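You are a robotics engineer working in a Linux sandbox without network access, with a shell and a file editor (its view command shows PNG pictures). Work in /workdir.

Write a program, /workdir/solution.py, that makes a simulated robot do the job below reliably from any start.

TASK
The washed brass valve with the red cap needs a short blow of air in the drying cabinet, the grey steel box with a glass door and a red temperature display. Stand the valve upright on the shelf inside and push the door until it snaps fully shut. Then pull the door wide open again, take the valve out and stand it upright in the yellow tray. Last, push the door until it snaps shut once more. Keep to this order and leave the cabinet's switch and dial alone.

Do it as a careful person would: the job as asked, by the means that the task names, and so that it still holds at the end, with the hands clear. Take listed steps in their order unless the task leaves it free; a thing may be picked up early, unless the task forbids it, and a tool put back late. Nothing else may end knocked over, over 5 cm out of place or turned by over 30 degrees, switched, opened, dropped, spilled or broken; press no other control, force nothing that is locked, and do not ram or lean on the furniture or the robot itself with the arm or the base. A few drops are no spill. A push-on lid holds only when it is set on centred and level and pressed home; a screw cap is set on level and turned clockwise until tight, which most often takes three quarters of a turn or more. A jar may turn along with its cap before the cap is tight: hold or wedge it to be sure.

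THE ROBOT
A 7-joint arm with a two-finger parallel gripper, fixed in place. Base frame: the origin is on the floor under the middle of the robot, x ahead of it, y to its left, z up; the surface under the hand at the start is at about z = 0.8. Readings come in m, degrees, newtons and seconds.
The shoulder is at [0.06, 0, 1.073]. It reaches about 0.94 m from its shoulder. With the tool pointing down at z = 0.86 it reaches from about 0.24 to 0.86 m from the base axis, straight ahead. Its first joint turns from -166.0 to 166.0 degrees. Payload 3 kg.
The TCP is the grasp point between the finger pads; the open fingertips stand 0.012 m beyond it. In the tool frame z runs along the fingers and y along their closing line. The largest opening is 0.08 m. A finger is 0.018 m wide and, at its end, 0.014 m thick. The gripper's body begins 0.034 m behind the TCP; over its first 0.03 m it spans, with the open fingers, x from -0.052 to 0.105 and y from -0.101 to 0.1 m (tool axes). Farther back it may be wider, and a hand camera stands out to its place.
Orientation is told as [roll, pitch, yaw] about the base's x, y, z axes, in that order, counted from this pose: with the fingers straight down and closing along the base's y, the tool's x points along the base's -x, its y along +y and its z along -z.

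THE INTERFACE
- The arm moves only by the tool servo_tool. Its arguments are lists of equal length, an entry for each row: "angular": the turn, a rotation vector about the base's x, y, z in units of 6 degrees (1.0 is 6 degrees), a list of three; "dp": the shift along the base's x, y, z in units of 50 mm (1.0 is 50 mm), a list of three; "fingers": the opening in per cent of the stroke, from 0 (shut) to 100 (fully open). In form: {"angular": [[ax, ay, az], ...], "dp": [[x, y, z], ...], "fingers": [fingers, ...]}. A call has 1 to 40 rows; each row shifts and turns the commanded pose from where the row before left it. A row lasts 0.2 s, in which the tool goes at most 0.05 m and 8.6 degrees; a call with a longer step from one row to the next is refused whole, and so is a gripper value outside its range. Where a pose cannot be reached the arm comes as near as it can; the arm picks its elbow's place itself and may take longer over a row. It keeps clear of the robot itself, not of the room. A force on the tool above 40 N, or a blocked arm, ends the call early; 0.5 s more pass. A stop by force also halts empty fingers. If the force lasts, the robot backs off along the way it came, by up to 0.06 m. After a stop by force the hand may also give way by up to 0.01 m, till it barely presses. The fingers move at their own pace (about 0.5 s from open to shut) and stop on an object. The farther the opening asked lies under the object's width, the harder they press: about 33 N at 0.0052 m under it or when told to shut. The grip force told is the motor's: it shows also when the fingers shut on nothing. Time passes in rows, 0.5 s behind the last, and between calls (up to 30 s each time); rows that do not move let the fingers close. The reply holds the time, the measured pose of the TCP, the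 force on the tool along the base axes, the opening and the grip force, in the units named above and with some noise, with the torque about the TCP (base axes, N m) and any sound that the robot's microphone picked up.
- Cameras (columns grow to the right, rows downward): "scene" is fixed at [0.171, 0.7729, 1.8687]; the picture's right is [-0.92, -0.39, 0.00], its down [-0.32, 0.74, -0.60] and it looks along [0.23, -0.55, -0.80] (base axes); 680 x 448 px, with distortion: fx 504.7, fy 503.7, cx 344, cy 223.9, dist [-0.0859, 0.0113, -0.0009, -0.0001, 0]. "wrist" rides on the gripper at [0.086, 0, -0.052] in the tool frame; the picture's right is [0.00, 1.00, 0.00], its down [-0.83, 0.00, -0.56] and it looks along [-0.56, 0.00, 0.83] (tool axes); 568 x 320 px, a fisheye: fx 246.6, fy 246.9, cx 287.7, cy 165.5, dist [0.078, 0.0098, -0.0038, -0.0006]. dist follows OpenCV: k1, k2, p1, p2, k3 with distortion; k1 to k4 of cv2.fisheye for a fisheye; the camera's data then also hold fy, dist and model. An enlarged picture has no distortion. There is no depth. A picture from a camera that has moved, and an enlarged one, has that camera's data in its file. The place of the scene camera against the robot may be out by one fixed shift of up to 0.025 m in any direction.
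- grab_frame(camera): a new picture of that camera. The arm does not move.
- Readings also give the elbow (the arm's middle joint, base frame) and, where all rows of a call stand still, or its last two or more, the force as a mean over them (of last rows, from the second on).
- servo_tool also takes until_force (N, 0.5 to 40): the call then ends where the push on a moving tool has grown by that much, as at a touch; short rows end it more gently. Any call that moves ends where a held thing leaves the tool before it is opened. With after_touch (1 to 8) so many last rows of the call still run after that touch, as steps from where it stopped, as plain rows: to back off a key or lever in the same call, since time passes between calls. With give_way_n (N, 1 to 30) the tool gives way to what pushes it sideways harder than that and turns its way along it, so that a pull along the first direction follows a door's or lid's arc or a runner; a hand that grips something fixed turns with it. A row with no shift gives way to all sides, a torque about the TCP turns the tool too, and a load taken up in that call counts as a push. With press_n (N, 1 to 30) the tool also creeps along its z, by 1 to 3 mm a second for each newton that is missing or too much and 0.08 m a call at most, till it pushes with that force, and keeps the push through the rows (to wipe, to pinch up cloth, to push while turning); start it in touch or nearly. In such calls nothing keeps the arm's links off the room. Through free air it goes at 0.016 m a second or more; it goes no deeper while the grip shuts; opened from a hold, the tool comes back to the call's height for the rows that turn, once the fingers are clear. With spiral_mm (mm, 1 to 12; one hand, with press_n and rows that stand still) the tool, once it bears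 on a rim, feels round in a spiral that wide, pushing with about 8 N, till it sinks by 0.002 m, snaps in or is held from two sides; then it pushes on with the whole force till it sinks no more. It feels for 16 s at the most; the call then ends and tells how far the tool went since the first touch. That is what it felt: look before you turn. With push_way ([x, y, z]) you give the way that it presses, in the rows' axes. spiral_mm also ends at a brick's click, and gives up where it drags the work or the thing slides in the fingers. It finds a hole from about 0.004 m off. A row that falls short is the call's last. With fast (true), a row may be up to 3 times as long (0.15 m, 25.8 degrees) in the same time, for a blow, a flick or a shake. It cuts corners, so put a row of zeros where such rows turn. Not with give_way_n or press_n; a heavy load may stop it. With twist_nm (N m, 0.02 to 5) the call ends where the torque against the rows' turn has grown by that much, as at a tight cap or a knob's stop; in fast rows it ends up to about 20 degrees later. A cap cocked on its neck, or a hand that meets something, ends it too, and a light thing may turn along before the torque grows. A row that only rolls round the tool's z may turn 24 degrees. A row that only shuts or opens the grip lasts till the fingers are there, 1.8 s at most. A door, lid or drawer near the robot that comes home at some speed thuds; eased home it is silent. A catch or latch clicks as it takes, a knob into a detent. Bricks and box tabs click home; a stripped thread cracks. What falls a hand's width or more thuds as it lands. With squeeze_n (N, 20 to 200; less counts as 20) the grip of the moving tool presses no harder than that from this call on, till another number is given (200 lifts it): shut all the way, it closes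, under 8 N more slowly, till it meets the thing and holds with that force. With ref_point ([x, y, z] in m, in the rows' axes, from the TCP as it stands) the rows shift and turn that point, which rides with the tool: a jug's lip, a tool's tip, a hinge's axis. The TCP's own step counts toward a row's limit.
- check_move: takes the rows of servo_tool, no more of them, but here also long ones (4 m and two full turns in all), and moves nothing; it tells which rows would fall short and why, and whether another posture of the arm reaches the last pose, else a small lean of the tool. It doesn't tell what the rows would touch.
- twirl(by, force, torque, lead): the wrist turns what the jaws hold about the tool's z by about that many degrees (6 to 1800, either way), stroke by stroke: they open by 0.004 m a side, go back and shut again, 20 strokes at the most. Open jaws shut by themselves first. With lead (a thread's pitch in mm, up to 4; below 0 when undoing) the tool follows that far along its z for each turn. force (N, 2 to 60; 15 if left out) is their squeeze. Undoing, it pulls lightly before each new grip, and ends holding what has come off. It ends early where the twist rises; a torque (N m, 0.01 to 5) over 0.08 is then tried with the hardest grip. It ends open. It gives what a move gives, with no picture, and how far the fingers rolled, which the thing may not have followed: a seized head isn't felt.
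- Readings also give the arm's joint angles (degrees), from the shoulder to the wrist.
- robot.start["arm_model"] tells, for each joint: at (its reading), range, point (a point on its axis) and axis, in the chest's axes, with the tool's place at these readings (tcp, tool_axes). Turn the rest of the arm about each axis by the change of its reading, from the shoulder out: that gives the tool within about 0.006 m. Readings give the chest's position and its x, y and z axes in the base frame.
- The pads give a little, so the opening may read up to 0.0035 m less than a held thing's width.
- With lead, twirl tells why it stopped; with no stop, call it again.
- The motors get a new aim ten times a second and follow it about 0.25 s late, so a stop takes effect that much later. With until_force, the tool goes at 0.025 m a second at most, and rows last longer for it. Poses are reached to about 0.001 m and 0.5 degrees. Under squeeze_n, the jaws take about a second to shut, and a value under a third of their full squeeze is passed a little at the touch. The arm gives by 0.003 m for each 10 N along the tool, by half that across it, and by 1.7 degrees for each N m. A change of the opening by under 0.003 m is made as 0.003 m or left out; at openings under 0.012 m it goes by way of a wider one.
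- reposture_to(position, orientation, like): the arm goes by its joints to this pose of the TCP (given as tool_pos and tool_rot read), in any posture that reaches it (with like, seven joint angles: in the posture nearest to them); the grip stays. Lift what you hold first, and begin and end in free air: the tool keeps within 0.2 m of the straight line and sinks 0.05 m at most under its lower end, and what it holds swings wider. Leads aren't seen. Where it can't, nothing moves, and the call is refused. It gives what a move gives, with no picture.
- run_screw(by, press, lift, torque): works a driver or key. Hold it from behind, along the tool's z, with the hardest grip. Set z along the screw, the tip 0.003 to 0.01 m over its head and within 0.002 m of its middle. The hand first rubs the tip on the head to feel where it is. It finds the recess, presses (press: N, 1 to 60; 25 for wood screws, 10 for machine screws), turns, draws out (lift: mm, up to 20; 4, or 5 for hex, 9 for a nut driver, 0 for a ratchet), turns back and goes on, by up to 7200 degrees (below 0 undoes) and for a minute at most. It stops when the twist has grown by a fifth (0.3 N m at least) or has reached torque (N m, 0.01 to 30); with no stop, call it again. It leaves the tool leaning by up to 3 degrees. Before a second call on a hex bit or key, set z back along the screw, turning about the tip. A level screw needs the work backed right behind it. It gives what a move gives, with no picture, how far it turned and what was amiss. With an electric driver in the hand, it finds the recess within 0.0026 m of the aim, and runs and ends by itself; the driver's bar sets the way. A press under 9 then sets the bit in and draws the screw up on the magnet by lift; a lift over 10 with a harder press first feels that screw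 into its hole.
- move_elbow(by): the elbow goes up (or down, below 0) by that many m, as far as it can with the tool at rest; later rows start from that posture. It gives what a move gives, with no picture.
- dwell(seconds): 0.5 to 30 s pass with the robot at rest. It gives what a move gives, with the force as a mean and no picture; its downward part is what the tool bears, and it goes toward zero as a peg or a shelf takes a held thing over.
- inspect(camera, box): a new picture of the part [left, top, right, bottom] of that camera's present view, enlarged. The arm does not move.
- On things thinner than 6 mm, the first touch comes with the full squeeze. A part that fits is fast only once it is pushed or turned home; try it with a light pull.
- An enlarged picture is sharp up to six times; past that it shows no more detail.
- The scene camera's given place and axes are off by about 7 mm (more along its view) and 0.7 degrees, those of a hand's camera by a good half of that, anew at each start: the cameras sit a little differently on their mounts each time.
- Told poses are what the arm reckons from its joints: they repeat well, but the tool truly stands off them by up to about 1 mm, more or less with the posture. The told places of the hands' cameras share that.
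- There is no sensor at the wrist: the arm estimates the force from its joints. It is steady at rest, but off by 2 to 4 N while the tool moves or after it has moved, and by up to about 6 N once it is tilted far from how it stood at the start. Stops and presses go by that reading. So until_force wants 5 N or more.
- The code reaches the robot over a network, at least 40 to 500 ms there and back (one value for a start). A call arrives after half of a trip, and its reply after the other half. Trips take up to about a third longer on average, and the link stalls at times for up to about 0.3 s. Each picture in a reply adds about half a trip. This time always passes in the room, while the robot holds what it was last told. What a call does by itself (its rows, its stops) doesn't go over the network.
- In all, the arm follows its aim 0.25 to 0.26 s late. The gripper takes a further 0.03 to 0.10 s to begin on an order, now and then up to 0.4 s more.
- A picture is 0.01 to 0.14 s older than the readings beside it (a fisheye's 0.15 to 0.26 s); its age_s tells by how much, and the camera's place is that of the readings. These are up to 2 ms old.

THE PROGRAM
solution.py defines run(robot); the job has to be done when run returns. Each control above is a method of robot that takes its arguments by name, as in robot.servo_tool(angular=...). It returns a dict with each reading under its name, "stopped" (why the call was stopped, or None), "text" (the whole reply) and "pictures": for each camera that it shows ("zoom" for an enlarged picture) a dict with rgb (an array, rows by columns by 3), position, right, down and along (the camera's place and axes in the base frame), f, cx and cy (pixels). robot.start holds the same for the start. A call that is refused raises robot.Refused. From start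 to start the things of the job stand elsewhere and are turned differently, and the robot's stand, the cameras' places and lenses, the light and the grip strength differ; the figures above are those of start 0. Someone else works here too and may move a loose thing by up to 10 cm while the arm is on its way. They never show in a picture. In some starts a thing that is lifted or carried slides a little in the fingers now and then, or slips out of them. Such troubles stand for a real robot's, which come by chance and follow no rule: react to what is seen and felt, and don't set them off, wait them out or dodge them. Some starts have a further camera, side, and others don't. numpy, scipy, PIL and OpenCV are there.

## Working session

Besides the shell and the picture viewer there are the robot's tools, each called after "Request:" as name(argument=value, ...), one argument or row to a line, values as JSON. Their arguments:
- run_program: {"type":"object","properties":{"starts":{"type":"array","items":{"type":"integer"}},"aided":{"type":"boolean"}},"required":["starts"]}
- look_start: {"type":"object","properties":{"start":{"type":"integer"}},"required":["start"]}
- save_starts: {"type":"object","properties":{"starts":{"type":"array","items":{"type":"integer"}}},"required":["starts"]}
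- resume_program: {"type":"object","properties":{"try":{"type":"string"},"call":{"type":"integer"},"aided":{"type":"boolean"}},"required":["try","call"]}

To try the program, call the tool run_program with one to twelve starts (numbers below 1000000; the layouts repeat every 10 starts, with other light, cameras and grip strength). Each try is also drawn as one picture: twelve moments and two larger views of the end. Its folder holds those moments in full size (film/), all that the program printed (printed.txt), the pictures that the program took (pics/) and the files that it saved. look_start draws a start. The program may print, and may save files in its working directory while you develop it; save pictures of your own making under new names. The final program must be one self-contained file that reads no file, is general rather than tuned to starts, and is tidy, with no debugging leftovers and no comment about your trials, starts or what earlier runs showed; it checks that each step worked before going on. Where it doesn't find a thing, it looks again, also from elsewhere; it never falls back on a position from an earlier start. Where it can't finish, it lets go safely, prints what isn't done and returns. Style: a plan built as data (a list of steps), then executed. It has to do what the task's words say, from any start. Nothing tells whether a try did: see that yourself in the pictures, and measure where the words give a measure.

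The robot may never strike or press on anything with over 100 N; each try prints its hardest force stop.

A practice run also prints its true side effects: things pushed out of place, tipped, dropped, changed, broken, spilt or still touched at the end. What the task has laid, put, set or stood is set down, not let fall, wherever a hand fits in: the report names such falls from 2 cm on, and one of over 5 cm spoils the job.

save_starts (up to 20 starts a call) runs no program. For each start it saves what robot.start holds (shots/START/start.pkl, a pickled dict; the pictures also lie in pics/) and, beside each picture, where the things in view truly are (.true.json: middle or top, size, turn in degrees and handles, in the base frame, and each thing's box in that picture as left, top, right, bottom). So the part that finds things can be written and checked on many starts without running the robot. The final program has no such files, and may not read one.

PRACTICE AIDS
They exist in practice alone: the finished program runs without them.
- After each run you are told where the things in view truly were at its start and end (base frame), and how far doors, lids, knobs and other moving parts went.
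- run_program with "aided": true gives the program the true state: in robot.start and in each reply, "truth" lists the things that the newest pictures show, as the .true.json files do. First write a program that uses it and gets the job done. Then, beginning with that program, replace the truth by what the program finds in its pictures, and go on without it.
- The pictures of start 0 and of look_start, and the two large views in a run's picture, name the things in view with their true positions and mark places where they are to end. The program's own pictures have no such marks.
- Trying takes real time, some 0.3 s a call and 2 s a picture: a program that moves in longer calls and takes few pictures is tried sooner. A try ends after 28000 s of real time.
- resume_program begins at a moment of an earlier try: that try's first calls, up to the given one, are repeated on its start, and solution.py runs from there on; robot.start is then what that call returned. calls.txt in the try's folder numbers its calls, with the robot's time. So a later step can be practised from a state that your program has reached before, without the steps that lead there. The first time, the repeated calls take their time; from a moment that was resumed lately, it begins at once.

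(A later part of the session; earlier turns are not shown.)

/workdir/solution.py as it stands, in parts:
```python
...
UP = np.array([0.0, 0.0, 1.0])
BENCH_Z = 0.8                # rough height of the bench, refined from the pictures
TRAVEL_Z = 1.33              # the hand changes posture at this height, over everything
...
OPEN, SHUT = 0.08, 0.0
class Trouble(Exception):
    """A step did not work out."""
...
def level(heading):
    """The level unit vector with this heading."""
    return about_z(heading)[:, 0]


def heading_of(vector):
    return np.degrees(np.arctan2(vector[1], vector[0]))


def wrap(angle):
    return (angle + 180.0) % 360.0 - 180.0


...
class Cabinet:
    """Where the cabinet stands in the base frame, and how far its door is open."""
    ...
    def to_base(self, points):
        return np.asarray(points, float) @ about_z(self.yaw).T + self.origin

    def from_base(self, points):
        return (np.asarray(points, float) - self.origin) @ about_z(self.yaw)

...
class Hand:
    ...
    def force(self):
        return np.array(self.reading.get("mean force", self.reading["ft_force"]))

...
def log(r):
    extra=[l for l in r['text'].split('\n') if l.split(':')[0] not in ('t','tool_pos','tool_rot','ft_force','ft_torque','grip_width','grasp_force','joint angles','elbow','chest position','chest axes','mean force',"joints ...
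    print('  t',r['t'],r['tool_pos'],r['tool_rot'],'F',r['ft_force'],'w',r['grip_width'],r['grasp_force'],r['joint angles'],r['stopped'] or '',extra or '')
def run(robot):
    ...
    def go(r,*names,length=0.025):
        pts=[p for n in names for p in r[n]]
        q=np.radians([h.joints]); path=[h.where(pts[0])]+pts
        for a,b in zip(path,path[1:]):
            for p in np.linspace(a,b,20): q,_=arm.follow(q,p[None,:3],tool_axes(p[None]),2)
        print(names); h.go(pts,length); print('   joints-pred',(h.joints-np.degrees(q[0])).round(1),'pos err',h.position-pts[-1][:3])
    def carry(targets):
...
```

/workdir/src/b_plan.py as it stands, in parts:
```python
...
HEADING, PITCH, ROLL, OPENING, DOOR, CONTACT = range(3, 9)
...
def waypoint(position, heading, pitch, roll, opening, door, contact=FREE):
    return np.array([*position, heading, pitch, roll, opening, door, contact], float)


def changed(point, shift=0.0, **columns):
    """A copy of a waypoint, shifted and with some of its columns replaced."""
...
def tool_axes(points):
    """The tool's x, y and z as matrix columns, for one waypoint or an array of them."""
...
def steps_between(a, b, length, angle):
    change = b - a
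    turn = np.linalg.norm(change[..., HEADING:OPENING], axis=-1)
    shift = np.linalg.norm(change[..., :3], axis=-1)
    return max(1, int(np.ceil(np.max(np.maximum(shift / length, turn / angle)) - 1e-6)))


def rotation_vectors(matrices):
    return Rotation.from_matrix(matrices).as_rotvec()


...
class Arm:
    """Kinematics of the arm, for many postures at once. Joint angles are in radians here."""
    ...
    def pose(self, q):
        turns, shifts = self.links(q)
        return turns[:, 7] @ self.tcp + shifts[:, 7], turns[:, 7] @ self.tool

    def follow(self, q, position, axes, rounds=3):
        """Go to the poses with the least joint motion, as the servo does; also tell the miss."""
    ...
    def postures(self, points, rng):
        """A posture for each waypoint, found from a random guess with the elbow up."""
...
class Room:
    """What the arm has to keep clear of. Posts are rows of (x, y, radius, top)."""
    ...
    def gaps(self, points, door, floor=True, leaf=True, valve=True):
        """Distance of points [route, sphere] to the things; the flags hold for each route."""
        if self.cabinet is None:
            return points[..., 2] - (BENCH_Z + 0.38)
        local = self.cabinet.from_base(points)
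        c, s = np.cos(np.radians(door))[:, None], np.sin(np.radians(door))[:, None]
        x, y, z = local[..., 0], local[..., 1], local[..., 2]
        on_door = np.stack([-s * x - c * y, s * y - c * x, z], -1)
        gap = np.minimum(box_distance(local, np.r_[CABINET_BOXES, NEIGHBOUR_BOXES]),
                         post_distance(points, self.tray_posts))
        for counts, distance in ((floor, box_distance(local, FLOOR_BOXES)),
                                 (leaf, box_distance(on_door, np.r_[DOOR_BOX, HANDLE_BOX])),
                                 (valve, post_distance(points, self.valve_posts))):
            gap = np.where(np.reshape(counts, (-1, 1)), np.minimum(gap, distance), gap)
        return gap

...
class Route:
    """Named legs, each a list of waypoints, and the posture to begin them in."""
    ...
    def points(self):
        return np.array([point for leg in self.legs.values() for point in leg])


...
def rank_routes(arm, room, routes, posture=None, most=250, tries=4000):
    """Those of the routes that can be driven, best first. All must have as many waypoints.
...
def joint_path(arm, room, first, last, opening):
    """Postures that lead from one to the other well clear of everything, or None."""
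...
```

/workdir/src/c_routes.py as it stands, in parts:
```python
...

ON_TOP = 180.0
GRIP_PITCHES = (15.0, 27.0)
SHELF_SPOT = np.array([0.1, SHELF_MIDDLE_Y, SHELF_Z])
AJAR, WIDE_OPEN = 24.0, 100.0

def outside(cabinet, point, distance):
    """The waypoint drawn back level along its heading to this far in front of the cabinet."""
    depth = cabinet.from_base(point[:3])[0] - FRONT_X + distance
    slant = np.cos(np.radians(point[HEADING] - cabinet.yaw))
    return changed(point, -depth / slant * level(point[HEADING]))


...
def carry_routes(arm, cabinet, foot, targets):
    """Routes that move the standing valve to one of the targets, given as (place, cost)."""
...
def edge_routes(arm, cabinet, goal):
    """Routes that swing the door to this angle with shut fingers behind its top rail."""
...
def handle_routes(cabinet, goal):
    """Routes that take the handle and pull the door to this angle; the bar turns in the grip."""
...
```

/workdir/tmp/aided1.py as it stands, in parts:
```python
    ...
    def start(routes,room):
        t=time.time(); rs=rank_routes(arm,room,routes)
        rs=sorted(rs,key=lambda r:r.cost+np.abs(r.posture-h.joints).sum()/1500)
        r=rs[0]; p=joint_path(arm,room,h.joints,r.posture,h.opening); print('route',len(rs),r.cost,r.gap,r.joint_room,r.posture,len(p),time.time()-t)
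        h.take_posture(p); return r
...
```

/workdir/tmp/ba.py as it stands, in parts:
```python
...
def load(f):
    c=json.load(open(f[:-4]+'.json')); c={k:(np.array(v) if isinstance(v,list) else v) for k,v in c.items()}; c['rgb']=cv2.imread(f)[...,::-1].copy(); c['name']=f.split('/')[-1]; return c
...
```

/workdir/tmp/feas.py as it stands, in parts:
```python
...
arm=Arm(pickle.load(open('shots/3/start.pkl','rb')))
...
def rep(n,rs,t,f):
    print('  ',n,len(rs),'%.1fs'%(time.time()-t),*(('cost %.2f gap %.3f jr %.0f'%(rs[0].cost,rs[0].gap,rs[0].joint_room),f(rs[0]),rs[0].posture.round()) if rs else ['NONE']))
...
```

View /workdir/tmp/a.png

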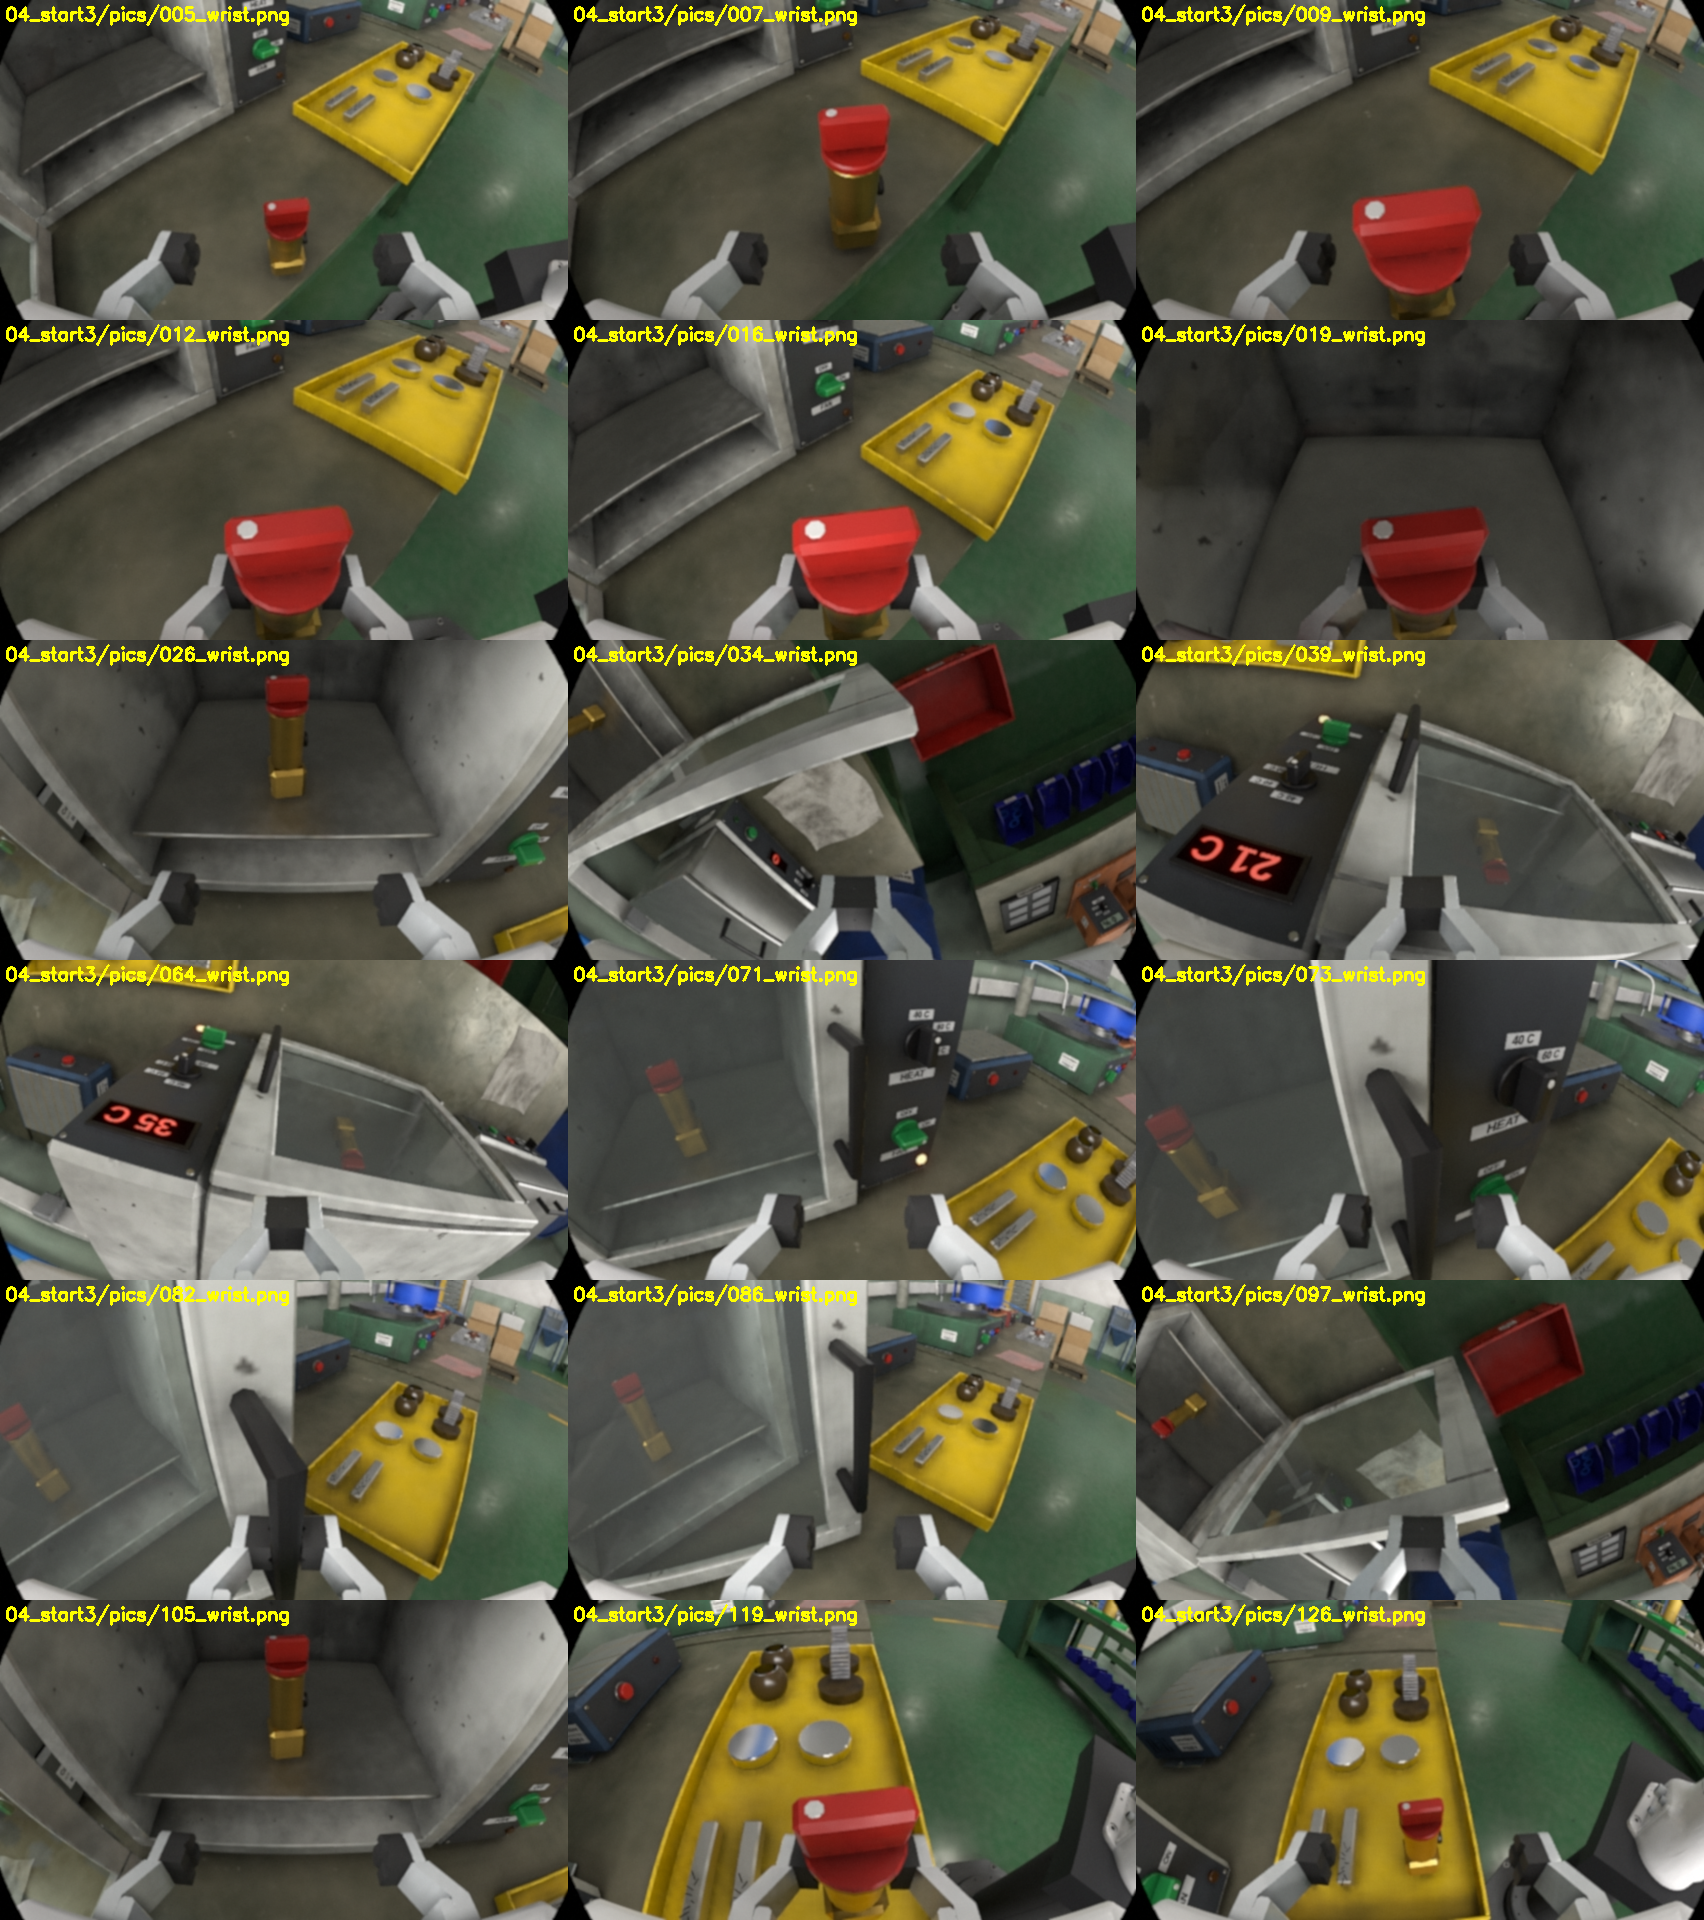

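View /workdir/runs/004_start3/film.png

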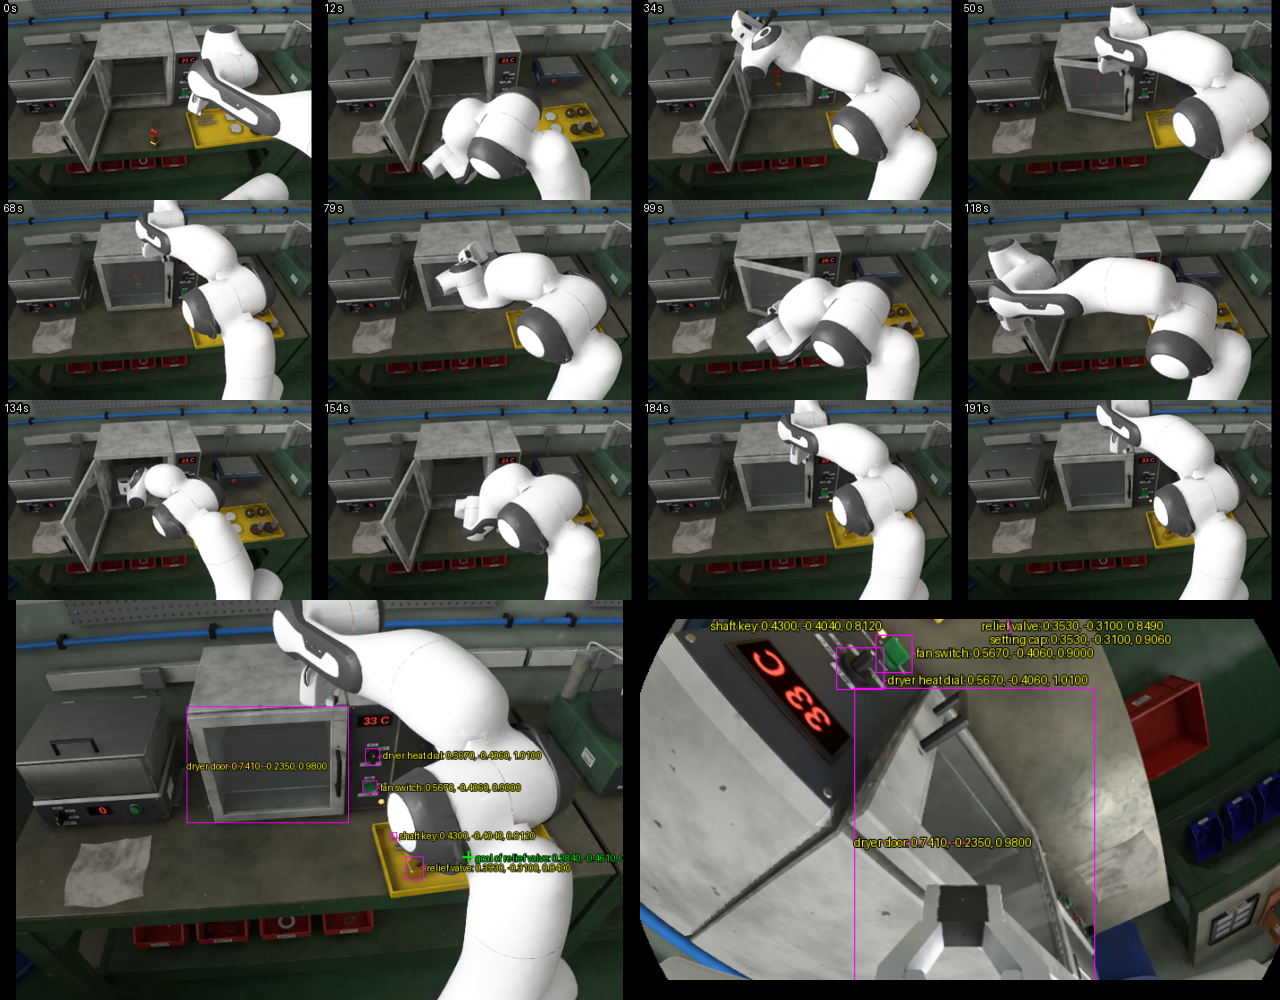

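```bash
cd /workdir && python3 - <<'E'
import json,pickle
t=json.load(open('shots/3/pics/000_scene.true.json')) if True else None
print(json.dumps(t,indent=None)[:3500])
s=pickle.load(open('shots/3/start.pkl','rb')); print(s.keys()); print({k:v for k,v in s['pictures']['wrist'].items() if k!='rgb'})
for n in range(20):
    s=pickle.load(open(f'shots/{n}/start.pkl','rb')); w=s['pictures']['wrist']
    print(n,s['tool_pos'],s['chest position'],list(s['pictures']),w['rgb'].shape,round(w['f'],1),w['cx'],w['cy'],w.get('model'))
E
cat tmp/feas.py
```

```text
{"time_s": 0.0, "things": [{"name": "relief valve", "centre": [0.523, -0.112, 0.845], "size": [0.034, 0.034, 0.09], "yaw": -80.0, "tilt": 0, "foot_top_z": [0.8, 0.89], "box": [319, 303, 339, 332]}, {"name": "drying shelf", "top": [0.848, -0.34, 0.886], "size": [0.28, 0.24], "yaw": -135.0}, {"name": "dryer door", "centre": [0.755, 0.044, 0.98], "handles": [[0.705, 0.199, 0.98]], "moves": "turns", "axis": [0.0, 0.0, -1.0], "pivot": [0.865, -0.101, 0.805], "now": 100.0, "shut_open": [0.0, 110.0], "box": [117, 133, 229, 385]}, {"name": "stripped parts tray", "top": [0.284, -0.461, 0.804], "size": [0.444, 0.204], "yaw": 48.0}, {"name": "setting cap", "centre": [0.523, -0.112, 0.903], "handles": [[0.523, -0.112, 0.91]], "moves": "turns", "axis": [0.0, 0.0, -1.0], "pivot": [0.523, -0.112, 0.89], "now": 0.0, "shut_open": [0.0, 180.0], "box": [320, 288, 336, 306]}, {"name": "dryer heat dial", "centre": [0.567, -0.406, 1.01], "handles": [[0.561, -0.4, 1.01]], "moves": "turns", "axis": [0.71, -0.71, 0.0], "pivot": [0.575, -0.414, 1.01], "now": 0.0, "shut_open": [0.0, 120.0], "box": [391, 166, 403, 185]}, {"name": "shaft key", "centre": [0.4, -0.378, 0.812], "size": [0.09, 0.016, 0.016], "yaw": 48.0, "tilt": 0, "foot_top_z": [0.804,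 0.82], "box": [424, 269, 464, 282]}, {"name": "fan switch", "centre": [0.567, -0.406, 0.9], "handles": [[0.561, -0.4, 0.9]], "moves": "turns", "axis": [0.71, -0.71, 0.0], "pivot": [0.575, -0.414, 0.9], "now": 90.0, "shut_open": [0.0, 90.0], "box": [388, 202, 404, 216]}, {"name": "shaft key", "centre": [0.43, -0.404, 0.812], "size": [0.09, 0.016, 0.016], "yaw": 48.0, "tilt": 0, "foot_top_z": [0.804, 0.82], "box": [420, 257, 459, 269]}, {"name": "valve disc", "centre": [0.262, -0.441, 0.812], "size": [0.054, 0.054, 0.016], "yaw": -132.0, "tilt": 0, "foot_top_z": [0.804, 0.82], "box": [497, 277, 523, 301]}]}
dict_keys(['stopped', 'text', 't', 'tool_pos', 'tool_rot', 'ft_force', 'ft_torque', 'grip_width', 'grasp_force', 'joint angles', 'elbow', 'chest position', 'chest axes', 'pictures', 'arm_model'])
{'position': array([ 0.2485, -0.1879,  1.211 ]), 'right': array([2.0e-04, 1.0e+00, 1.3e-03]), 'down': array([ 0.8259, -0.0009,  0.5639]), 'along': array([ 0.5639,  0.001 , -0.8259]), 'f': 246.6, 'cx': 287.7, 'cy': 165.5, 'fy': 246.9, 'dist': array([ 0.078 ,  0.0098, -0.0038, -0.0006]), 'model': 'fisheye', 'age_s': 0.21}
0 [0.3008, 0.3807, 1.1387] [0.0001, 0.0001, 1.0731] ['scene', 'wrist'] (320, 568, 3) 246.6 287.7 165.5 fisheye
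1 [0.4, -0.0069, 1.185] [-0.0001, 0.0, 1.0729] ['scene', 'wrist', 'side'] (320, 568, 3) 246.6 287.7 165.5 fisheye
2 [0.3906, 0.3332, 1.1473] [0.0001, 0.0001, 1.0729] ['scene', 'wrist', 'side'] (320, 568, 3) 246.6 287.7 165.5 fisheye
3 [0.3345, -0.1873, 1.1591] [0.0, -0.0, 1.0732] ['scene', 'wrist', 'side'] (320, 568, 3) 246.6 287.7 165.5 fisheye
4 [0.4045, 0.1305, 1.1989] [0.0, -0.0001, 1.0731] ['scene', 'wrist', 'side'] (320, 568, 3) 246.6 287.7 165.5 fisheye
5 [0.3644, 0.2018, 1.1181] [-0.0, -0.0, 1.0728] ['scene', 'wrist', 'side'] (320, 568, 3) 246.6 287.7 165.5 fisheye
6 [0.3115, 0.3088, 1.1373] [0.0, -0.0001, 1.0731] ['scene', 'wrist', 'side'] (320, 568, 3) 246.6 287.7 165.5 fisheye
7 [0.3242, 0.3777, 1.195] [0.0, -0.0001, 1.0731] ['scene', 'wrist'] (320, 568, 3) 246.6 287.7 165.5 fisheye
8 [0.3944, 0.1146, 1.1178] [0.0001, 0.0, 1.0731] ['scene', 'wrist', 'side'] (320, 568, 3) 246.6 287.7 165.5 fisheye
9 [0.4322, 0.3439, 1.1372] [-0.0001, 0.0, 1.073] ['scene', 'wrist', 'side'] (320, 568, 3) 246.6 287.7 165.5 fisheye
10 [0.13, 0.4983, 1.1286] [0.0003, -0.0002, 1.073] ['scene', 'wrist'] (320, 568, 3) 246.6 287.7 165.5 fisheye
11 [0.3746, 0.097, 1.146] [0.0, 0.0002, 1.073] ['scene', 'wrist', 'side'] (320, 568, 3) 246.6 287.7 165.5 fisheye
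12 [0.3968, 0.1331, 1.1671] [-0.0, -0.0001, 1.073] ['scene', 'wrist', 'side'] (320, 568, 3) 246.6 287.7 165.5 fisheye
13 [0.5254, -0.1075, 1.1127] [0.0001, 0.0001, 1.0729] ['scene', 'wrist', 'side'] (320, 568, 3) 246.6 287.7 165.5 fisheye
14 [0.422, 0.3408, 1.145] [-0.0001, -0.0, 1.0731] ['scene', 'wrist', 'side'] (320, 568, 3) 246.6 287.7 165.5 fisheye
15 [0.5195, -0.0637, 1.1963] [-0.0002, 0.0, 1.073] ['scene', 'wrist', 'side'] (320, 568, 3) 246.6 287.7 165.5 fisheye
16 [0.4125, -0.0107, 1.1217] [-0.0, 0.0, 1.0728] ['scene', 'wrist', 'side'] (320, 568, 3) 246.6 287.7 165.5 fisheye
17 [0.3996, 0.095, 1.1946] [-0.0, -0.0001, 1.0729] ['scene', 'wrist'] (320, 568, 3) 246.6 287.7 165.5 fisheye
18 [0.2077, 0.4382, 1.1391] [0.0, -0.0001, 1.0732] ['scene', 'wrist', 'side'] (320, 568, 3) 246.6 287.7 165.5 fisheye
19 [0.2554, 0.4942, 1.2007] [0.0001, -0.0, 1.0731] ['scene', 'wrist', 'side'] (320, 568, 3) 246.6 287.7 165.5 fisheye
import sys,pickle,time
for f in('a_head','b_plan','c_routes'): exec(open(f'src/{f}.py').read())
np.set_printoptions(precision=3,suppress=True,linewidth=170)
arm=Arm(pickle.load(open('shots/3/start.pkl','rb')))
L=[((.455,.582),45,(-.207,-.2),(-.093,-.735,293)),((.794,-.031),-45,(-.177,-.228),(-.103,-.611,-90)),((.384,.653),45,(-.206,-.204),(-.13,-.747,465)),
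((.865,-.101),-45,(-.234,-.25),(-.156,-.665,93)),((.829,.005),-45,(-.165,-.19),(-.161,-.743,84)),((.583,.44),0,(-.116,-.329),(-.088,-.838,-55)),
((.455,.582),45,(-.211,-.292),(-.135,-.793,452)),((.384,.653),45,(-.168,-.052),(-.116,-.675,456)),((.384,.653),45,(-.12,-.267),(-.086,-.833,259)),((.583,.44),0,(-.212,-.134),(-.089,-.742,-111))]
def rep(n,rs,t,f):
    print('  ',n,len(rs),'%.1fs'%(time.time()-t),*(('cost %.2f gap %.3f jr %.0f'%(rs[0].cost,rs[0].gap,rs[0].joint_room),f(rs[0]),rs[0].posture.round()) if rs else ['NONE']))
if __name__=='__main__':
  for i,(o,yaw,v,tr) in enumerate(L):
    c=Cabinet(np.array([*o,0.8]),yaw,100.); foot=c.to_base([*v,0]); print(i)
    room=Room(c,np.array([[*foot[:2],0.02,0.916]]))
    t=time.time(); rep('in',rank_routes(arm,room,carry_routes(arm,c,foot,[(c.to_base(SHELF_SPOT),0)])),t,lambda r:(r['grip'][0][3:5]-[yaw,0],r['down'][0][3]-yaw))
    room=Room(c)
    t=time.time(); rep('push',rank_routes(arm,room,edge_routes(arm,c,0)),t,lambda r:(r['sweep'][0][3:6],np.linalg.norm(r['sweep'][0][:2]-o).round(2),np.linalg.norm(r['sweep'][-1][:2]-o).round(2)))
    c.door=0
    t=time.time(); rep('pull',rank_routes(arm,room,handle_routes(c,AJAR)),t,lambda r:(r['grip'][0][3:6]-[yaw,0,0],r['release'][0][3]-yaw+AJAR))
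    c.door=AJAR; t=time.time(); rep("open",rank_routes(arm,room,edge_routes(arm,c,100)),t,lambda r:(r["sweep"][0][3:6]))
    c.door=100
    tg=[(c.to_base(np.array([tr[0],tr[1],0.004])+a*level(tr[2])+b*level(tr[2]+90)),0) for a,b in((0.13,0.04),(0.13,-0.04),(0.06,0))]
    t=time.time(); rep('out',rank_routes(arm,room,carry_routes(arm,c,c.to_base(SHELF_SPOT),tg)),t,lambda r:(r['grip'][0][3:5]-[yaw,0],r['down'][0][3]-yaw,r['down'][0][:2]))
```

```bash
cd /workdir && python3 - <<'E'
import re
s=open('src/b_plan.py').read()
s=s.replace("""            return points[..., 2] - (BENCH_Z + 0.38)
""","""            aside = np.hypot(points[..., 0] - 0.06, points[..., 1])
            return np.maximum(points[..., 2] - (BENCH_Z + 0.38), 0.3 - aside)
""")
open('src/b_plan.py','w').write(s)
s=open('src/c_routes.py').read()
s=s.replace('''def outside(cabinet''','''def view_routes(eye, target, roll, opening, door):
    """Poses that put the hand's camera near this place and aim it at the target."""
    routes = []
    for *offset, twist in product((-0.07, 0.0, 0.07), (-0.07, 0.0, 0.07), (0.0, 0.07),
                                  (-15.0, 0.0, 15.0)):
        sight = target - eye - offset
        dip = np.degrees(np.arctan2(-sight[2], np.hypot(*sight[:2])))
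        pitch = dip + CAMERA_TILT * np.cos(np.radians(roll))
        point = waypoint(eye + offset, heading_of(sight) + twist, pitch, roll, opening, door)
        point[:3] -= tool_axes(point) @ CAMERA_PLACE
        routes.append(Route({"view": [point]}, 5 * np.linalg.norm(offset) + abs(twist) / 50))
    return routes


def outside(cabinet''',1).replace('ON_TOP = 180.0\n','UNDER, ON_TOP = 0.0, 180.0\nCAMERA_PLACE, CAMERA_TILT = np.array([0.086, 0.0, -0.052]), 34.2\n')
open('src/c_routes.py','w').write(s)
E
cat > src/d_hand.py <<'E'
# ---------------------------------------------------------------- driving the robot

TOOL_AT_ZERO = np.diag([-1.0, 1.0, -1.0])


class Hand:
    """Drives the tool through waypoints and keeps the newest readings."""

    def __init__(self, robot):
        self.robot, self.reading = robot, robot.start
        self.arm = Arm(robot.start)
        self.opening = OPEN
        self.aim = self.position, self.axes      # the commanded pose, where rows go on from
        self.heard = ""

    @property
    def position(self):
        return np.array(self.reading["tool_pos"])

    @property
    def axes(self):
        turn = Rotation.from_euler("xyz", self.reading["tool_rot"], degrees=True)
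        return turn.as_matrix() @ TOOL_AT_ZERO

    @property
    def joints(self):
        return np.array(self.reading["joint angles"])

    @property
    def force(self):
        return np.array(self.reading.get("mean force", self.reading["ft_force"]))

    @property
    def width(self):
        return self.reading["grip_width"]

    def where(self, like):
        """The commanded pose as a waypoint, with its angles near those of the given one."""
        position, axes = self.aim
        left = axes[:, 1] * np.cos(np.radians(like[ROLL]))
        heading = like[HEADING] + wrap(heading_of(left) - 90 - like[HEADING])
        pitch = np.degrees(np.arctan2(-axes[2, 2], axes[:, 2] @ level(heading)))
        return changed(like, position - like[:3], heading=heading, pitch=pitch)

    def note(self, reading):
        self.reading = reading
        self.heard += reading["text"]
        return reading["stopped"]

    def rows(self, points, length):
        """Shifts and turns that lead from the commanded pose through the waypoints."""
        path = [self.where(points[0])]
        for point in points:
            count = steps_between(path[-1], point, length, min(6.0, 250 * length))
            path += list(np.linspace(path[-1], point, count + 1)[1:])
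        path = np.array(path)
        axes = tool_axes(path)
        axes[0] = self.aim[1]
        return np.diff(path[:, :3], axis=0), rotation_vectors(axes[1:] @ axes[:-1].transpose(0, 2, 1))

    def servo(self, shifts, turns, **options):
        """Run the rows; tell why they stopped early, if they did."""
        for k in range(0, len(shifts), 40):
            part = slice(k, k + 40)
            stopped = self.note(self.robot.servo_tool(
                dp=(shifts[part] / 0.05).tolist(), angular=(np.degrees(turns[part]) / 6).tolist(),
                fingers=[100 * self.opening / OPEN] * len(shifts[part]), **options))
            if stopped:
                self.aim = self.position, self.axes
                return stopped
            axes = self.aim[1]
            for turn in Rotation.from_rotvec(turns[part]).as_matrix():
                axes = turn @ axes
            self.aim = self.aim[0] + shifts[part].sum(0), axes
        return None

    def drive(self, points, length=0.025, **options):
        """Go through the waypoints in rows of this length; tell why it stopped early, if so."""
        return self.servo(*self.rows(points, length), **options)

    def go(self, points, length=0.025):
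        """Go through the waypoints in free air, all the way."""
        stopped = self.drive(points, length)
        if stopped or np.linalg.norm(self.position - points[-1][:3]) > 0.008:
            self.aim = self.position, self.axes
            raise Trouble(f"the hand did not get through ({stopped or 'it fell short'})")

    def shift(self, by, length=0.025, **options):
        count = max(1, int(np.ceil(np.linalg.norm(by) / length)))
        return self.servo(np.tile(by / count, (count, 1)), np.zeros((count, 3)), **options)

    def fingers(self, opening, **options):
        self.opening = opening
        self.servo(np.zeros((3, 3)), np.zeros((3, 3)), **options)

    def take_posture(self, postures):
        """Go by the joints through these postures, in stretches that are nearly straight."""
        for a, b in zip(postures, postures[1:]):
            tcp, _ = self.arm.pose(np.radians(np.linspace(a, b, 9)))
            bulge = np.linalg.norm(tcp - np.linspace(tcp[0], tcp[-1], 9), axis=1).max()
            if bulge > 0.04 or np.abs(b - a).max() > 70:
                self.take_posture([a, (a + b) / 2, b])
                continue
            position, axes = self.arm.pose(np.radians([b]))
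            angles = Rotation.from_matrix(axes[0] @ TOOL_AT_ZERO).as_euler("xyz", degrees=True)
            try:
                stopped = self.note(self.robot.reposture_to(
                    position=position[0].tolist(), orientation=angles.tolist(), like=b.tolist()))
            except self.robot.Refused as refusal:
                raise Trouble(f"the arm refused a posture ({refusal})") from None
            self.aim = self.position, self.axes
            print('   like', b.round(1), 'off', (self.joints - b).round(1), (self.position-position[0]).round(4))
            if stopped or np.abs(self.joints - b).max() > 15:
                raise Trouble(f"the arm did not reach a posture ({stopped})")


E
cat > tmp/aided2.py <<'E'
import time, json
np.set_printoptions(precision=4,suppress=True,linewidth=170)
def log(r):
    extra=[l for l in r['text'].split('\n') if l.split(':')[0] not in ('t','tool_pos','tool_rot','ft_force','ft_torque','grip_width','grasp_force','joint angles','elbow','chest position','chest axes','mean force',"joints allow a turn about the tool's z of")]
    v=[(t['centre'],t['tilt']) for t in r.get('truth',[]) if t['name']=='relief valve']
    print('  t',r['t'],r['tool_pos'],r['tool_rot'],'F',r['ft_force'],'w',r['grip_width'],r['grasp_force'],r['joint angles'],v,extra or '')
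_note=Hand.note
def note(s,r): log(r); return _note(s,r)
Hand.note=note
def run(robot):
    h=Hand(robot); arm=h.arm; T={}; PIC=[]
    def keep(r,tag):
        for t in r['truth']:
            T[t['name']]=t
        PIC.append(dict(tag=tag,t=r['t'],truth=r['truth'],tool_pos=r['tool_pos'],tool_rot=r['tool_rot'],width=r['grip_width']))
        json.dump(PIC,open('truth.json','w'))
    def see(tag):
        r=robot.grab_frame(camera='wrist'); keep(r,tag)
        v=[t for t in r['truth'] if t['name'] in('relief valve','dryer door','stripped parts tray')]
        print('   truth',tag,[(t.get('centre',t.get('top')),t.get('tilt'),t.get('now'),t.get('yaw')) for t in v]); return r['pictures']['wrist']
    def zoom(tag,pic,P,half):
        X=(P-pic['position'])@np.c_[pic['right'],pic['down'],pic['along']]; r=np.hypot(*X[:2]); t=np.arctan2(r,X[2])
        u,v=X[:2]/r*t*(1+0.078*t*t)*pic['f']+[pic['cx'],pic['cy']]
        keep(robot.inspect(camera='wrist',box=[int(max(0,u-half)),int(max(0,v-half)),int(min(568,u+half)),int(min(320,v+half))]),tag)
    def start(routes,room):
        t=time.time(); rs=rank_routes(arm,room,routes)
        rs=sorted(rs,key=lambda r:r.cost+np.abs(r.posture-h.joints).sum()/1500)
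        r=rs[0]; p=joint_path(arm,room,h.joints,r.posture,h.opening); print('route',len(rs),r.cost,r.gap,r.joint_room,r.posture,len(p),time.time()-t)
        h.take_posture(p); return r
    def go(r,*names,length=0.025):
        pts=[p for n in names for p in r[n]]
        q=np.radians([h.joints]); path=[h.where(pts[0])]+pts
        for a,b in zip(path,path[1:]):
            for p in np.linspace(a,b,20): q,_=arm.follow(q,p[None,:3],tool_axes(p[None]),2)
        print(names); h.go(pts,length); print('   joints-pred',(h.joints-np.degrees(q[0])).round(1),'pos err',h.position-pts[-1][:3])
    for t in robot.start['truth']: T[t['name']]=t
    h.shift((TRAVEL_Z-h.position[2])*UP)
    for b in (0,):
        start([Route({'view':[waypoint(arm.shoulder*[1,1,0]+0.3*level(b)+TRAVEL_Z*UP,b,80,0,OPEN,0)]})],Room()); see('survey')
    d=T['dryer door']; pv=np.array(d['pivot']); yaw=np.round((heading_of(np.array(d['centre'])-pv)-172.2)/45)*45
    c=Cabinet(np.array([*pv[:2],0.8]),wrap(yaw),100.)
    def foot(): return np.array(T['relief valve']['centre'])-0.045*UP
    def view(tag,eye,target,roll,room):
        start(view_routes(eye,target,roll,h.opening,c.door),room); return see(tag)
    panel=c.to_base([0.0155,-0.426,0.19])
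    for tag,eye,tg,roll in (('right',(-0.33,-0.70,0.55),(0,-0.42,0.12),0),('top',(-0.3,-0.45,0.55),(0,-0.43,0.15),180),('left',(-0.36,-0.16,0.55),(0,-0.25,0.12),0)):
        pic=view(tag,c.to_base(eye),c.to_base(tg),roll,Room()); zoom(tag+'_zoom',pic,panel,85)
    def overview(tag): view(tag,c.to_base((-0.36,-0.16,0.55)),c.to_base((0,-0.2,0.1)),0,Room(c))
    def carry(targets):
        f=foot(); room=Room(c,np.array([[*f[:2],0.02,f[2]+0.116]]))
        h.fingers(OPEN)
        r=start(carry_routes(arm,c,f,targets),room); see('view')
        if np.linalg.norm(foot()-f)>0.01: print('MOVED'); return carry(targets)
        go(r,'ready'); see('ready')
        if np.linalg.norm(foot()-f)>0.01: print('MOVED2'); go(r,'view'); return carry(targets)
        go(r,'grip',length=0.012); h.fingers(SHUT); see('held')
        go(r,'lift',length=0.01); go(r,'clear'); see('clear'); go(r,'near'); see('near'); go(r,'over'); see('over')
        print(h.drive([changed(r['down'][0],0.005*UP)],0.005)); print(h.drive([changed(r['down'][0],-0.008*UP)],0.001,until_force=7), r['down'][0][:3])
        h.fingers(OPEN); go(r,'back'); see('placed')
    def swing(goal):
        h.fingers(SHUT)
        r=start(edge_routes(arm,c,goal),Room(c))
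        go(r,'ready')
        if goal>0:
            go(r,'sweep',length=0.015)
        else:
            last=r['sweep'][-1]; out=c.to_base([-1,0,0])-c.origin
            print(h.drive(r['sweep'][:-1]+[changed(last,0.02*out)],0.015))
            for k in range(20):
                h.shift(-out*0.002,0.001); print('   x',c.from_base(h.position),'F',h.force@out)
                if h.force@out>30: break
        c.door=goal; go(r,'off'); overview('door%d'%goal)
    carry([(c.to_base(SHELF_SPOT),0)])
    swing(0)
    h.fingers(0.045); r=start(handle_routes(c,AJAR),Room(c)); see('handle'); go(r,'grip',length=0.012); h.fingers(SHUT)
    for p in r['pull'][:2]: h.drive([p],0.002)
    print(h.drive(r['pull'][2:],0.01)); h.fingers(0.035); go(r,'off'); c.door=AJAR; overview('ajar')
    swing(WIDE_OPEN)
    tr=T['stripped parts tray']; top=np.array(tr['top']); b=heading_of(top-arm.shoulder)
    view('tray',top-0.22*level(b)+0.42*UP,top,0,Room(c))
    view('tray2',top+0.0*level(b)-0.2*level(b+90)*np.sign(-b)+0.42*UP,top,180,Room(c))
    tr=T['stripped parts tray']; top=np.array(tr['top'])
    parts=np.array([t['centre'] for p in PIC[-2:] for t in p['truth'] if np.linalg.norm(np.array(t.get('centre',[9,9,9]))-top)<0.25 and t['centre'][2]<0.86 and t['name']!='relief valve'])
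    sp=[top+a*level(tr['yaw'])+b*level(tr['yaw']+90) for a in np.arange(-0.16,0.17,0.02) for b in (-0.045,0,0.045)]
    sp=sorted(sp,key=lambda s:-np.linalg.norm((parts-s)[:,:2],axis=1).min())[:3]
    carry([(s,0) for s in sp])
    swing(0)
E
cat src/{a_head,b_plan,c_routes,d_hand}.py tmp/aided2.py > solution.py && cat > tmp/feas2.py <<'E'
import sys; sys.path.insert(0,'tmp')
exec(open('tmp/feas.py').read().split("if __name__")[0])
for i,(o,yaw,v,tr) in enumerate(L):
    c=Cabinet(np.array([*o,0.8]),yaw,100.); print(i)
    for tag,eye,tg,roll in (('right',(-0.33,-0.70,0.55),(0,-0.42,0.12),0),('top',(-0.3,-0.45,0.55),(0,-0.43,0.15),180),('left',(-0.36,-0.16,0.55),(0,-0.25,0.12),0)):
        t=time.time(); rep(tag,rank_routes(arm,Room(),view_routes(c.to_base(eye),c.to_base(tg),roll,OPEN,100)),t,lambda r:(c.from_base(r['view'][0][:3]),r['view'][0][3:5]-[yaw,0]))
    top=c.to_base([tr[0],tr[1],0.004]); b=heading_of(top-arm.shoulder)
    for tag,eye,roll in (('tray',top-0.22*level(b)+0.42*UP,0),('tray2',top-0.2*level(b+90)*np.sign(-b)+0.42*UP,180)):
        t=time.time(); rep(tag,rank_routes(arm,Room(c),view_routes(eye,top,roll,OPEN,100)),t,lambda r:(c.from_base(r['view'][0][:3]),r['view'][0][3:5]-[yaw,0]))
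t=time.time(); rep('s',rank_routes(arm,Room(),[Route({'view':[waypoint(arm.shoulder*[1,1,0]+0.3*level(0)+TRAVEL_Z*UP,0,80,0,OPEN,0)]})]),t,lambda r:())
E
python3 tmp/feas2.py
```

```text
0
   right 2336 0.4s cost 0.53 gap 0.109 jr 34 (array([-0.298, -0.601,  0.517]), array([31.274, 78.281])) [-38.  17.  38.  64.   1. 100. -78.]
   top 2283 0.4s cost 0.33 gap 0.035 jr 38 (array([-0.279, -0.449,  0.452]), array([ 3.814, 18.869])) [-27. -27.  19. 136.  89.  58.  78.]
   left 3164 0.3s cost 0.02 gap 0.107 jr 63 (array([-0.271, -0.182,  0.508]), array([-14.036,  83.407])) [ 83. -32. -30. 111. -18.  91.  23.]
   tray 3792 0.4s cost 0.39 gap 0.177 jr 53 (array([-0.237, -0.591,  0.373]), array([-45.178,  89.576])) [-2. 15.  2. 83. -0. 81.  0.]
   tray2 2974 0.4s cost 0.72 gap 0.231 jr 31 (array([-0.244, -0.779,  0.324]), array([16.419, 36.384])) [-32.  43.  19.  61.  42.  72.  88.]
1
   right 2632 0.4s cost 0.04 gap 0.071 jr 53 (array([-0.258, -0.639,  0.515]), array([40.314, 79.015])) [-97. -42.  10. 121.  18. 100. -81.]
   top 119 0.4s cost 1.46 gap 0.030 jr 29 (array([-0.287, -0.359,  0.521]), array([-29.752,  22.373])) [ 38. -57.  -4. 145. -71. 109. -84.]
   left 3461 0.4s cost 0.11 gap 0.043 jr 62 (array([-0.271, -0.182,  0.508]), array([-14.036,  83.407])) [-21. -27.  20. 110.   4.  92.  57.]
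   tray 2746 0.4s cost 0.16 gap 0.130 jr 35 (array([-0.239, -0.576,  0.363]), array([-14.579,  96.554])) [-121.  -60.   41.  139.   31.   99.  -37.]
   tray2 3140 0.4s cost 0.01 gap 0.145 jr 70 (array([-0.153, -0.803,  0.324]), array([75.421, 30.337])) [-89.  11. -13. 104.  44. 109.  44.]
2
   right 2926 0.4s cost 0.11 gap 0.121 jr 40 (array([-0.258, -0.639,  0.515]), array([40.314, 79.015])) [-38.  14.  44.  70.   1.  99. -80.]
   top 1817 0.4s cost 0.53 gap 0.035 jr 26 (array([-0.279, -0.449,  0.452]), array([ 3.814, 18.869])) [ 24. -40.  -9. 148.  78.  28.  86.]
   left 3045 0.4s cost 0.02 gap 0.109 jr 63 (array([-0.271, -0.182,  0.508]), array([-14.036,  83.407])) [ 96. -32. -30. 111. -19.  92.  37.]
   tray 3655 0.4s cost 0.04 gap 0.176 jr 53 (array([-0.234, -0.652,  0.363]), array([-42.525,  96.554])) [ 1. 16.  2. 83. -1. 88.  0.]
   tray2 3178 0.4s cost 0.64 gap 0.072 jr 56 (array([-0.091, -0.587,  0.394]), array([-103.793,   38.59 ])) [  78.   43.  -75.   86.   -8.   63. -104.]
3
   right 3439 0.4s cost 0.03 gap 0.084 jr 58 (array([-0.258, -0.639,  0.515]), array([40.314, 79.015])) [-106.  -31.   24.  111.   23.   96.  -77.]
   top 453 0.4s cost 1.04 gap 0.032 jr 27 (array([-0.244, -0.401,  0.52 ]), array([-6.716, 27.579])) [   2.  -56.  -18.  147.  -69.   49. -114.]
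   left 3813 0.4s cost 0.01 gap 0.082 jr 69 (array([-0.271, -0.182,  0.508]), array([-14.036,  83.407])) [-37. -16.  29.  99.   2.  90.  50.]
   tray 3261 0.4s cost 0.08 gap 0.080 jr 43 (array([-0.289, -0.619,  0.363]), array([-19.034,  96.554])) [  6. -54. -49. 131. -34.  96.  35.]
   tray2 2816 0.4s cost 0.02 gap 0.169 jr 63 (array([-0.221, -0.853,  0.324]), array([70.966, 30.337])) [-96.  19.  -7.  93.  47. 109.  49.]
4
   right 2438 0.4s cost 0.07 gap 0.058 jr 50 (array([-0.258, -0.639,  0.515]), array([40.314, 79.015])) [-88. -47.   9. 124.  18. 100. -73.]
   top 301 0.4s cost 1.11 gap 0.055 jr 35 (array([-0.287, -0.359,  0.521]), array([-29.752,  22.373])) [ 45. -48.  -7. 139. -70. 112. -78.]
   left 3694 0.4s cost 0.04 gap 0.063 jr 57 (array([-0.271, -0.182,  0.508]), array([-14.036,  83.407])) [-23. -21.  27. 104.   3.  92.  62.]
   tray 2475 0.4s cost 0.20 gap 0.120 jr 32 (array([-0.286, -0.679,  0.363]), array([-27.296,  96.554])) [-131.  -63.   37.  142.   29.  100.  -37.]
   tray2 2954 0.4s cost 0.01 gap 0.114 jr 66 (array([-0.252, -0.919,  0.324]), array([62.704, 30.337])) [-76.  10. -42. 108.  45. 112.  40.]
5
   right 3106 0.4s cost 0.04 gap 0.067 jr 55 (array([-0.258, -0.639,  0.515]), array([40.314, 79.015])) [ -87.  -44.   24.  117.   28.  107. -103.]
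   top 55 0.4s cost 1.74 gap 0.021 jr 30 (array([-0.226, -0.517,  0.52 ]), array([36.371, 28.078])) [-78. -61.  11. 144.  73. 109.  87.]
   left 2687 0.4s cost 0.04 gap 0.071 jr 54 (array([-0.271, -0.182,  0.508]), array([-14.036,  83.407])) [ 54. -34.  -3. 117.  -8.  94.  65.]
   tray 3762 0.4s cost 0.03 gap 0.118 jr 55 (array([-0.192, -0.743,  0.363]), array([-42.457,  96.554])) [ 33. -38. -59. 119. -29.  90.  27.]
   tray2 3092 0.4s cost 0.05 gap 0.173 jr 48 (array([-0.222, -0.984,  0.324]), array([47.543, 30.337])) [-111.   41.   51.   78.   25.   97.   69.]
6
   right 2336 0.4s cost 0.53 gap 0.109 jr 34 (array([-0.298, -0.601,  0.517]), array([31.274, 78.281])) [-38.  17.  38.  64.   1. 100. -78.]
   top 2283 0.4s cost 0.33 gap 0.035 jr 38 (array([-0.279, -0.449,  0.452]), array([ 3.814, 18.869])) [-27. -27.  19. 136.  89.  58.  78.]
   left 3164 0.4s cost 0.02 gap 0.107 jr 63 (array([-0.271, -0.182,  0.508]), array([-14.036,  83.407])) [ 83. -32. -30. 111. -18.  91.  23.]
   tray 3071 0.4s cost 0.40 gap 0.184 jr 49 (array([-0.269, -0.64 ,  0.373]), array([-48.74 ,  89.594])) [-6. 19.  1. 79. -0. 82. -1.]
   tray2 2963 0.4s cost 0.79 gap 0.238 jr 28 (array([-0.295, -0.824,  0.324]), array([11.001, 35.434])) [-42.  47.  28.  58.  35.  70.  91.]
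7
   right 2926 0.4s cost 0.11 gap 0.121 jr 40 (array([-0.258, -0.639,  0.515]), array([40.314, 79.015])) [-38.  14.  44.  70.   1.  99. -80.]
   top 1817 0.4s cost 0.53 gap 0.035 jr 26 (array([-0.279, -0.449,  0.452]), array([ 3.814, 18.869])) [ 24. -40.  -9. 148.  78.  28.  86.]
   left 3045 0.4s cost 0.02 gap 0.109 jr 63 (array([-0.271, -0.182,  0.508]), array([-14.036,  83.407])) [ 96. -32. -30. 111. -19.  92.  37.]
   tray 3605 0.4s cost 0.02 gap 0.157 jr 63 (array([-0.227, -0.589,  0.363]), array([-37.58 ,  96.554])) [ 6.  9.  2. 93. -0. 85.  0.]
   tray2 3501 0.4s cost 0.72 gap 0.043 jr 65 (array([-0.091, -0.505,  0.394]), array([-98.249,  37.7  ])) [ 93.  33. -76.  95. -20.  63. -96.]
8
   right 2926 0.4s cost 0.11 gap 0.121 jr 40 (array([-0.258, -0.639,  0.515]), array([40.314, 79.015])) [-38.  14.  44.  70.   1.  99. -80.]
   top 1817 0.4s cost 0.53 gap 0.035 jr 26 (array([-0.279, -0.449,  0.452]), array([ 3.814, 18.869])) [ 24. -40.  -9. 148.  78.  28.  86.]
   left 3045 0.4s cost 0.02 gap 0.109 jr 63 (array([-0.271, -0.182,  0.508]), array([-14.036,  83.407])) [ 96. -32. -30. 111. -19.  92.  37.]
   tray 3720 0.4s cost 0.39 gap 0.178 jr 52 (array([-0.23 , -0.689,  0.373]), array([-44.838,  89.576])) [-2. 16.  3. 82. -1. 81.  1.]
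   tray2 2662 0.4s cost 0.88 gap 0.055 jr 50 (array([-0.044, -0.682,  0.324]), array([-91.446,  36.388])) [  59.   48.  -61.   80.  -10.   44. -109.]
9
   right 3106 0.4s cost 0.04 gap 0.067 jr 55 (array([-0.258, -0.639,  0.515]), array([40.314, 79.015])) [ -87.  -44.   24.  117.   28.  107. -103.]
   top 55 0.4s cost 1.74 gap 0.021 jr 30 (array([-0.226, -0.517,  0.52 ]), array([36.371, 28.078])) [-78. -61.  11. 144.  73. 109.  87.]
   left 2687 0.4s cost 0.04 gap 0.071 jr 54 (array([-0.271, -0.182,  0.508]), array([-14.036,  83.407])) [ 54. -34.  -3. 117.  -8.  94.  65.]
   tray 3492 0.4s cost 0.07 gap 0.142 jr 46 (array([-0.204, -0.662,  0.363]), array([-34.832,  96.554])) [ 36. -51. -51. 128. -33.  95.  34.]
   tray2 3144 0.4s cost 0.02 gap 0.154 jr 62 (array([-0.202, -0.905,  0.324]), array([55.168, 30.337])) [-101.   24.   36.   92.   36.  101.   57.]
   s 1738 0.4s cost 0.08 gap 0.054 jr 50 () [ 17. -48.  -8. 124.  -8.  94.   9.]
```

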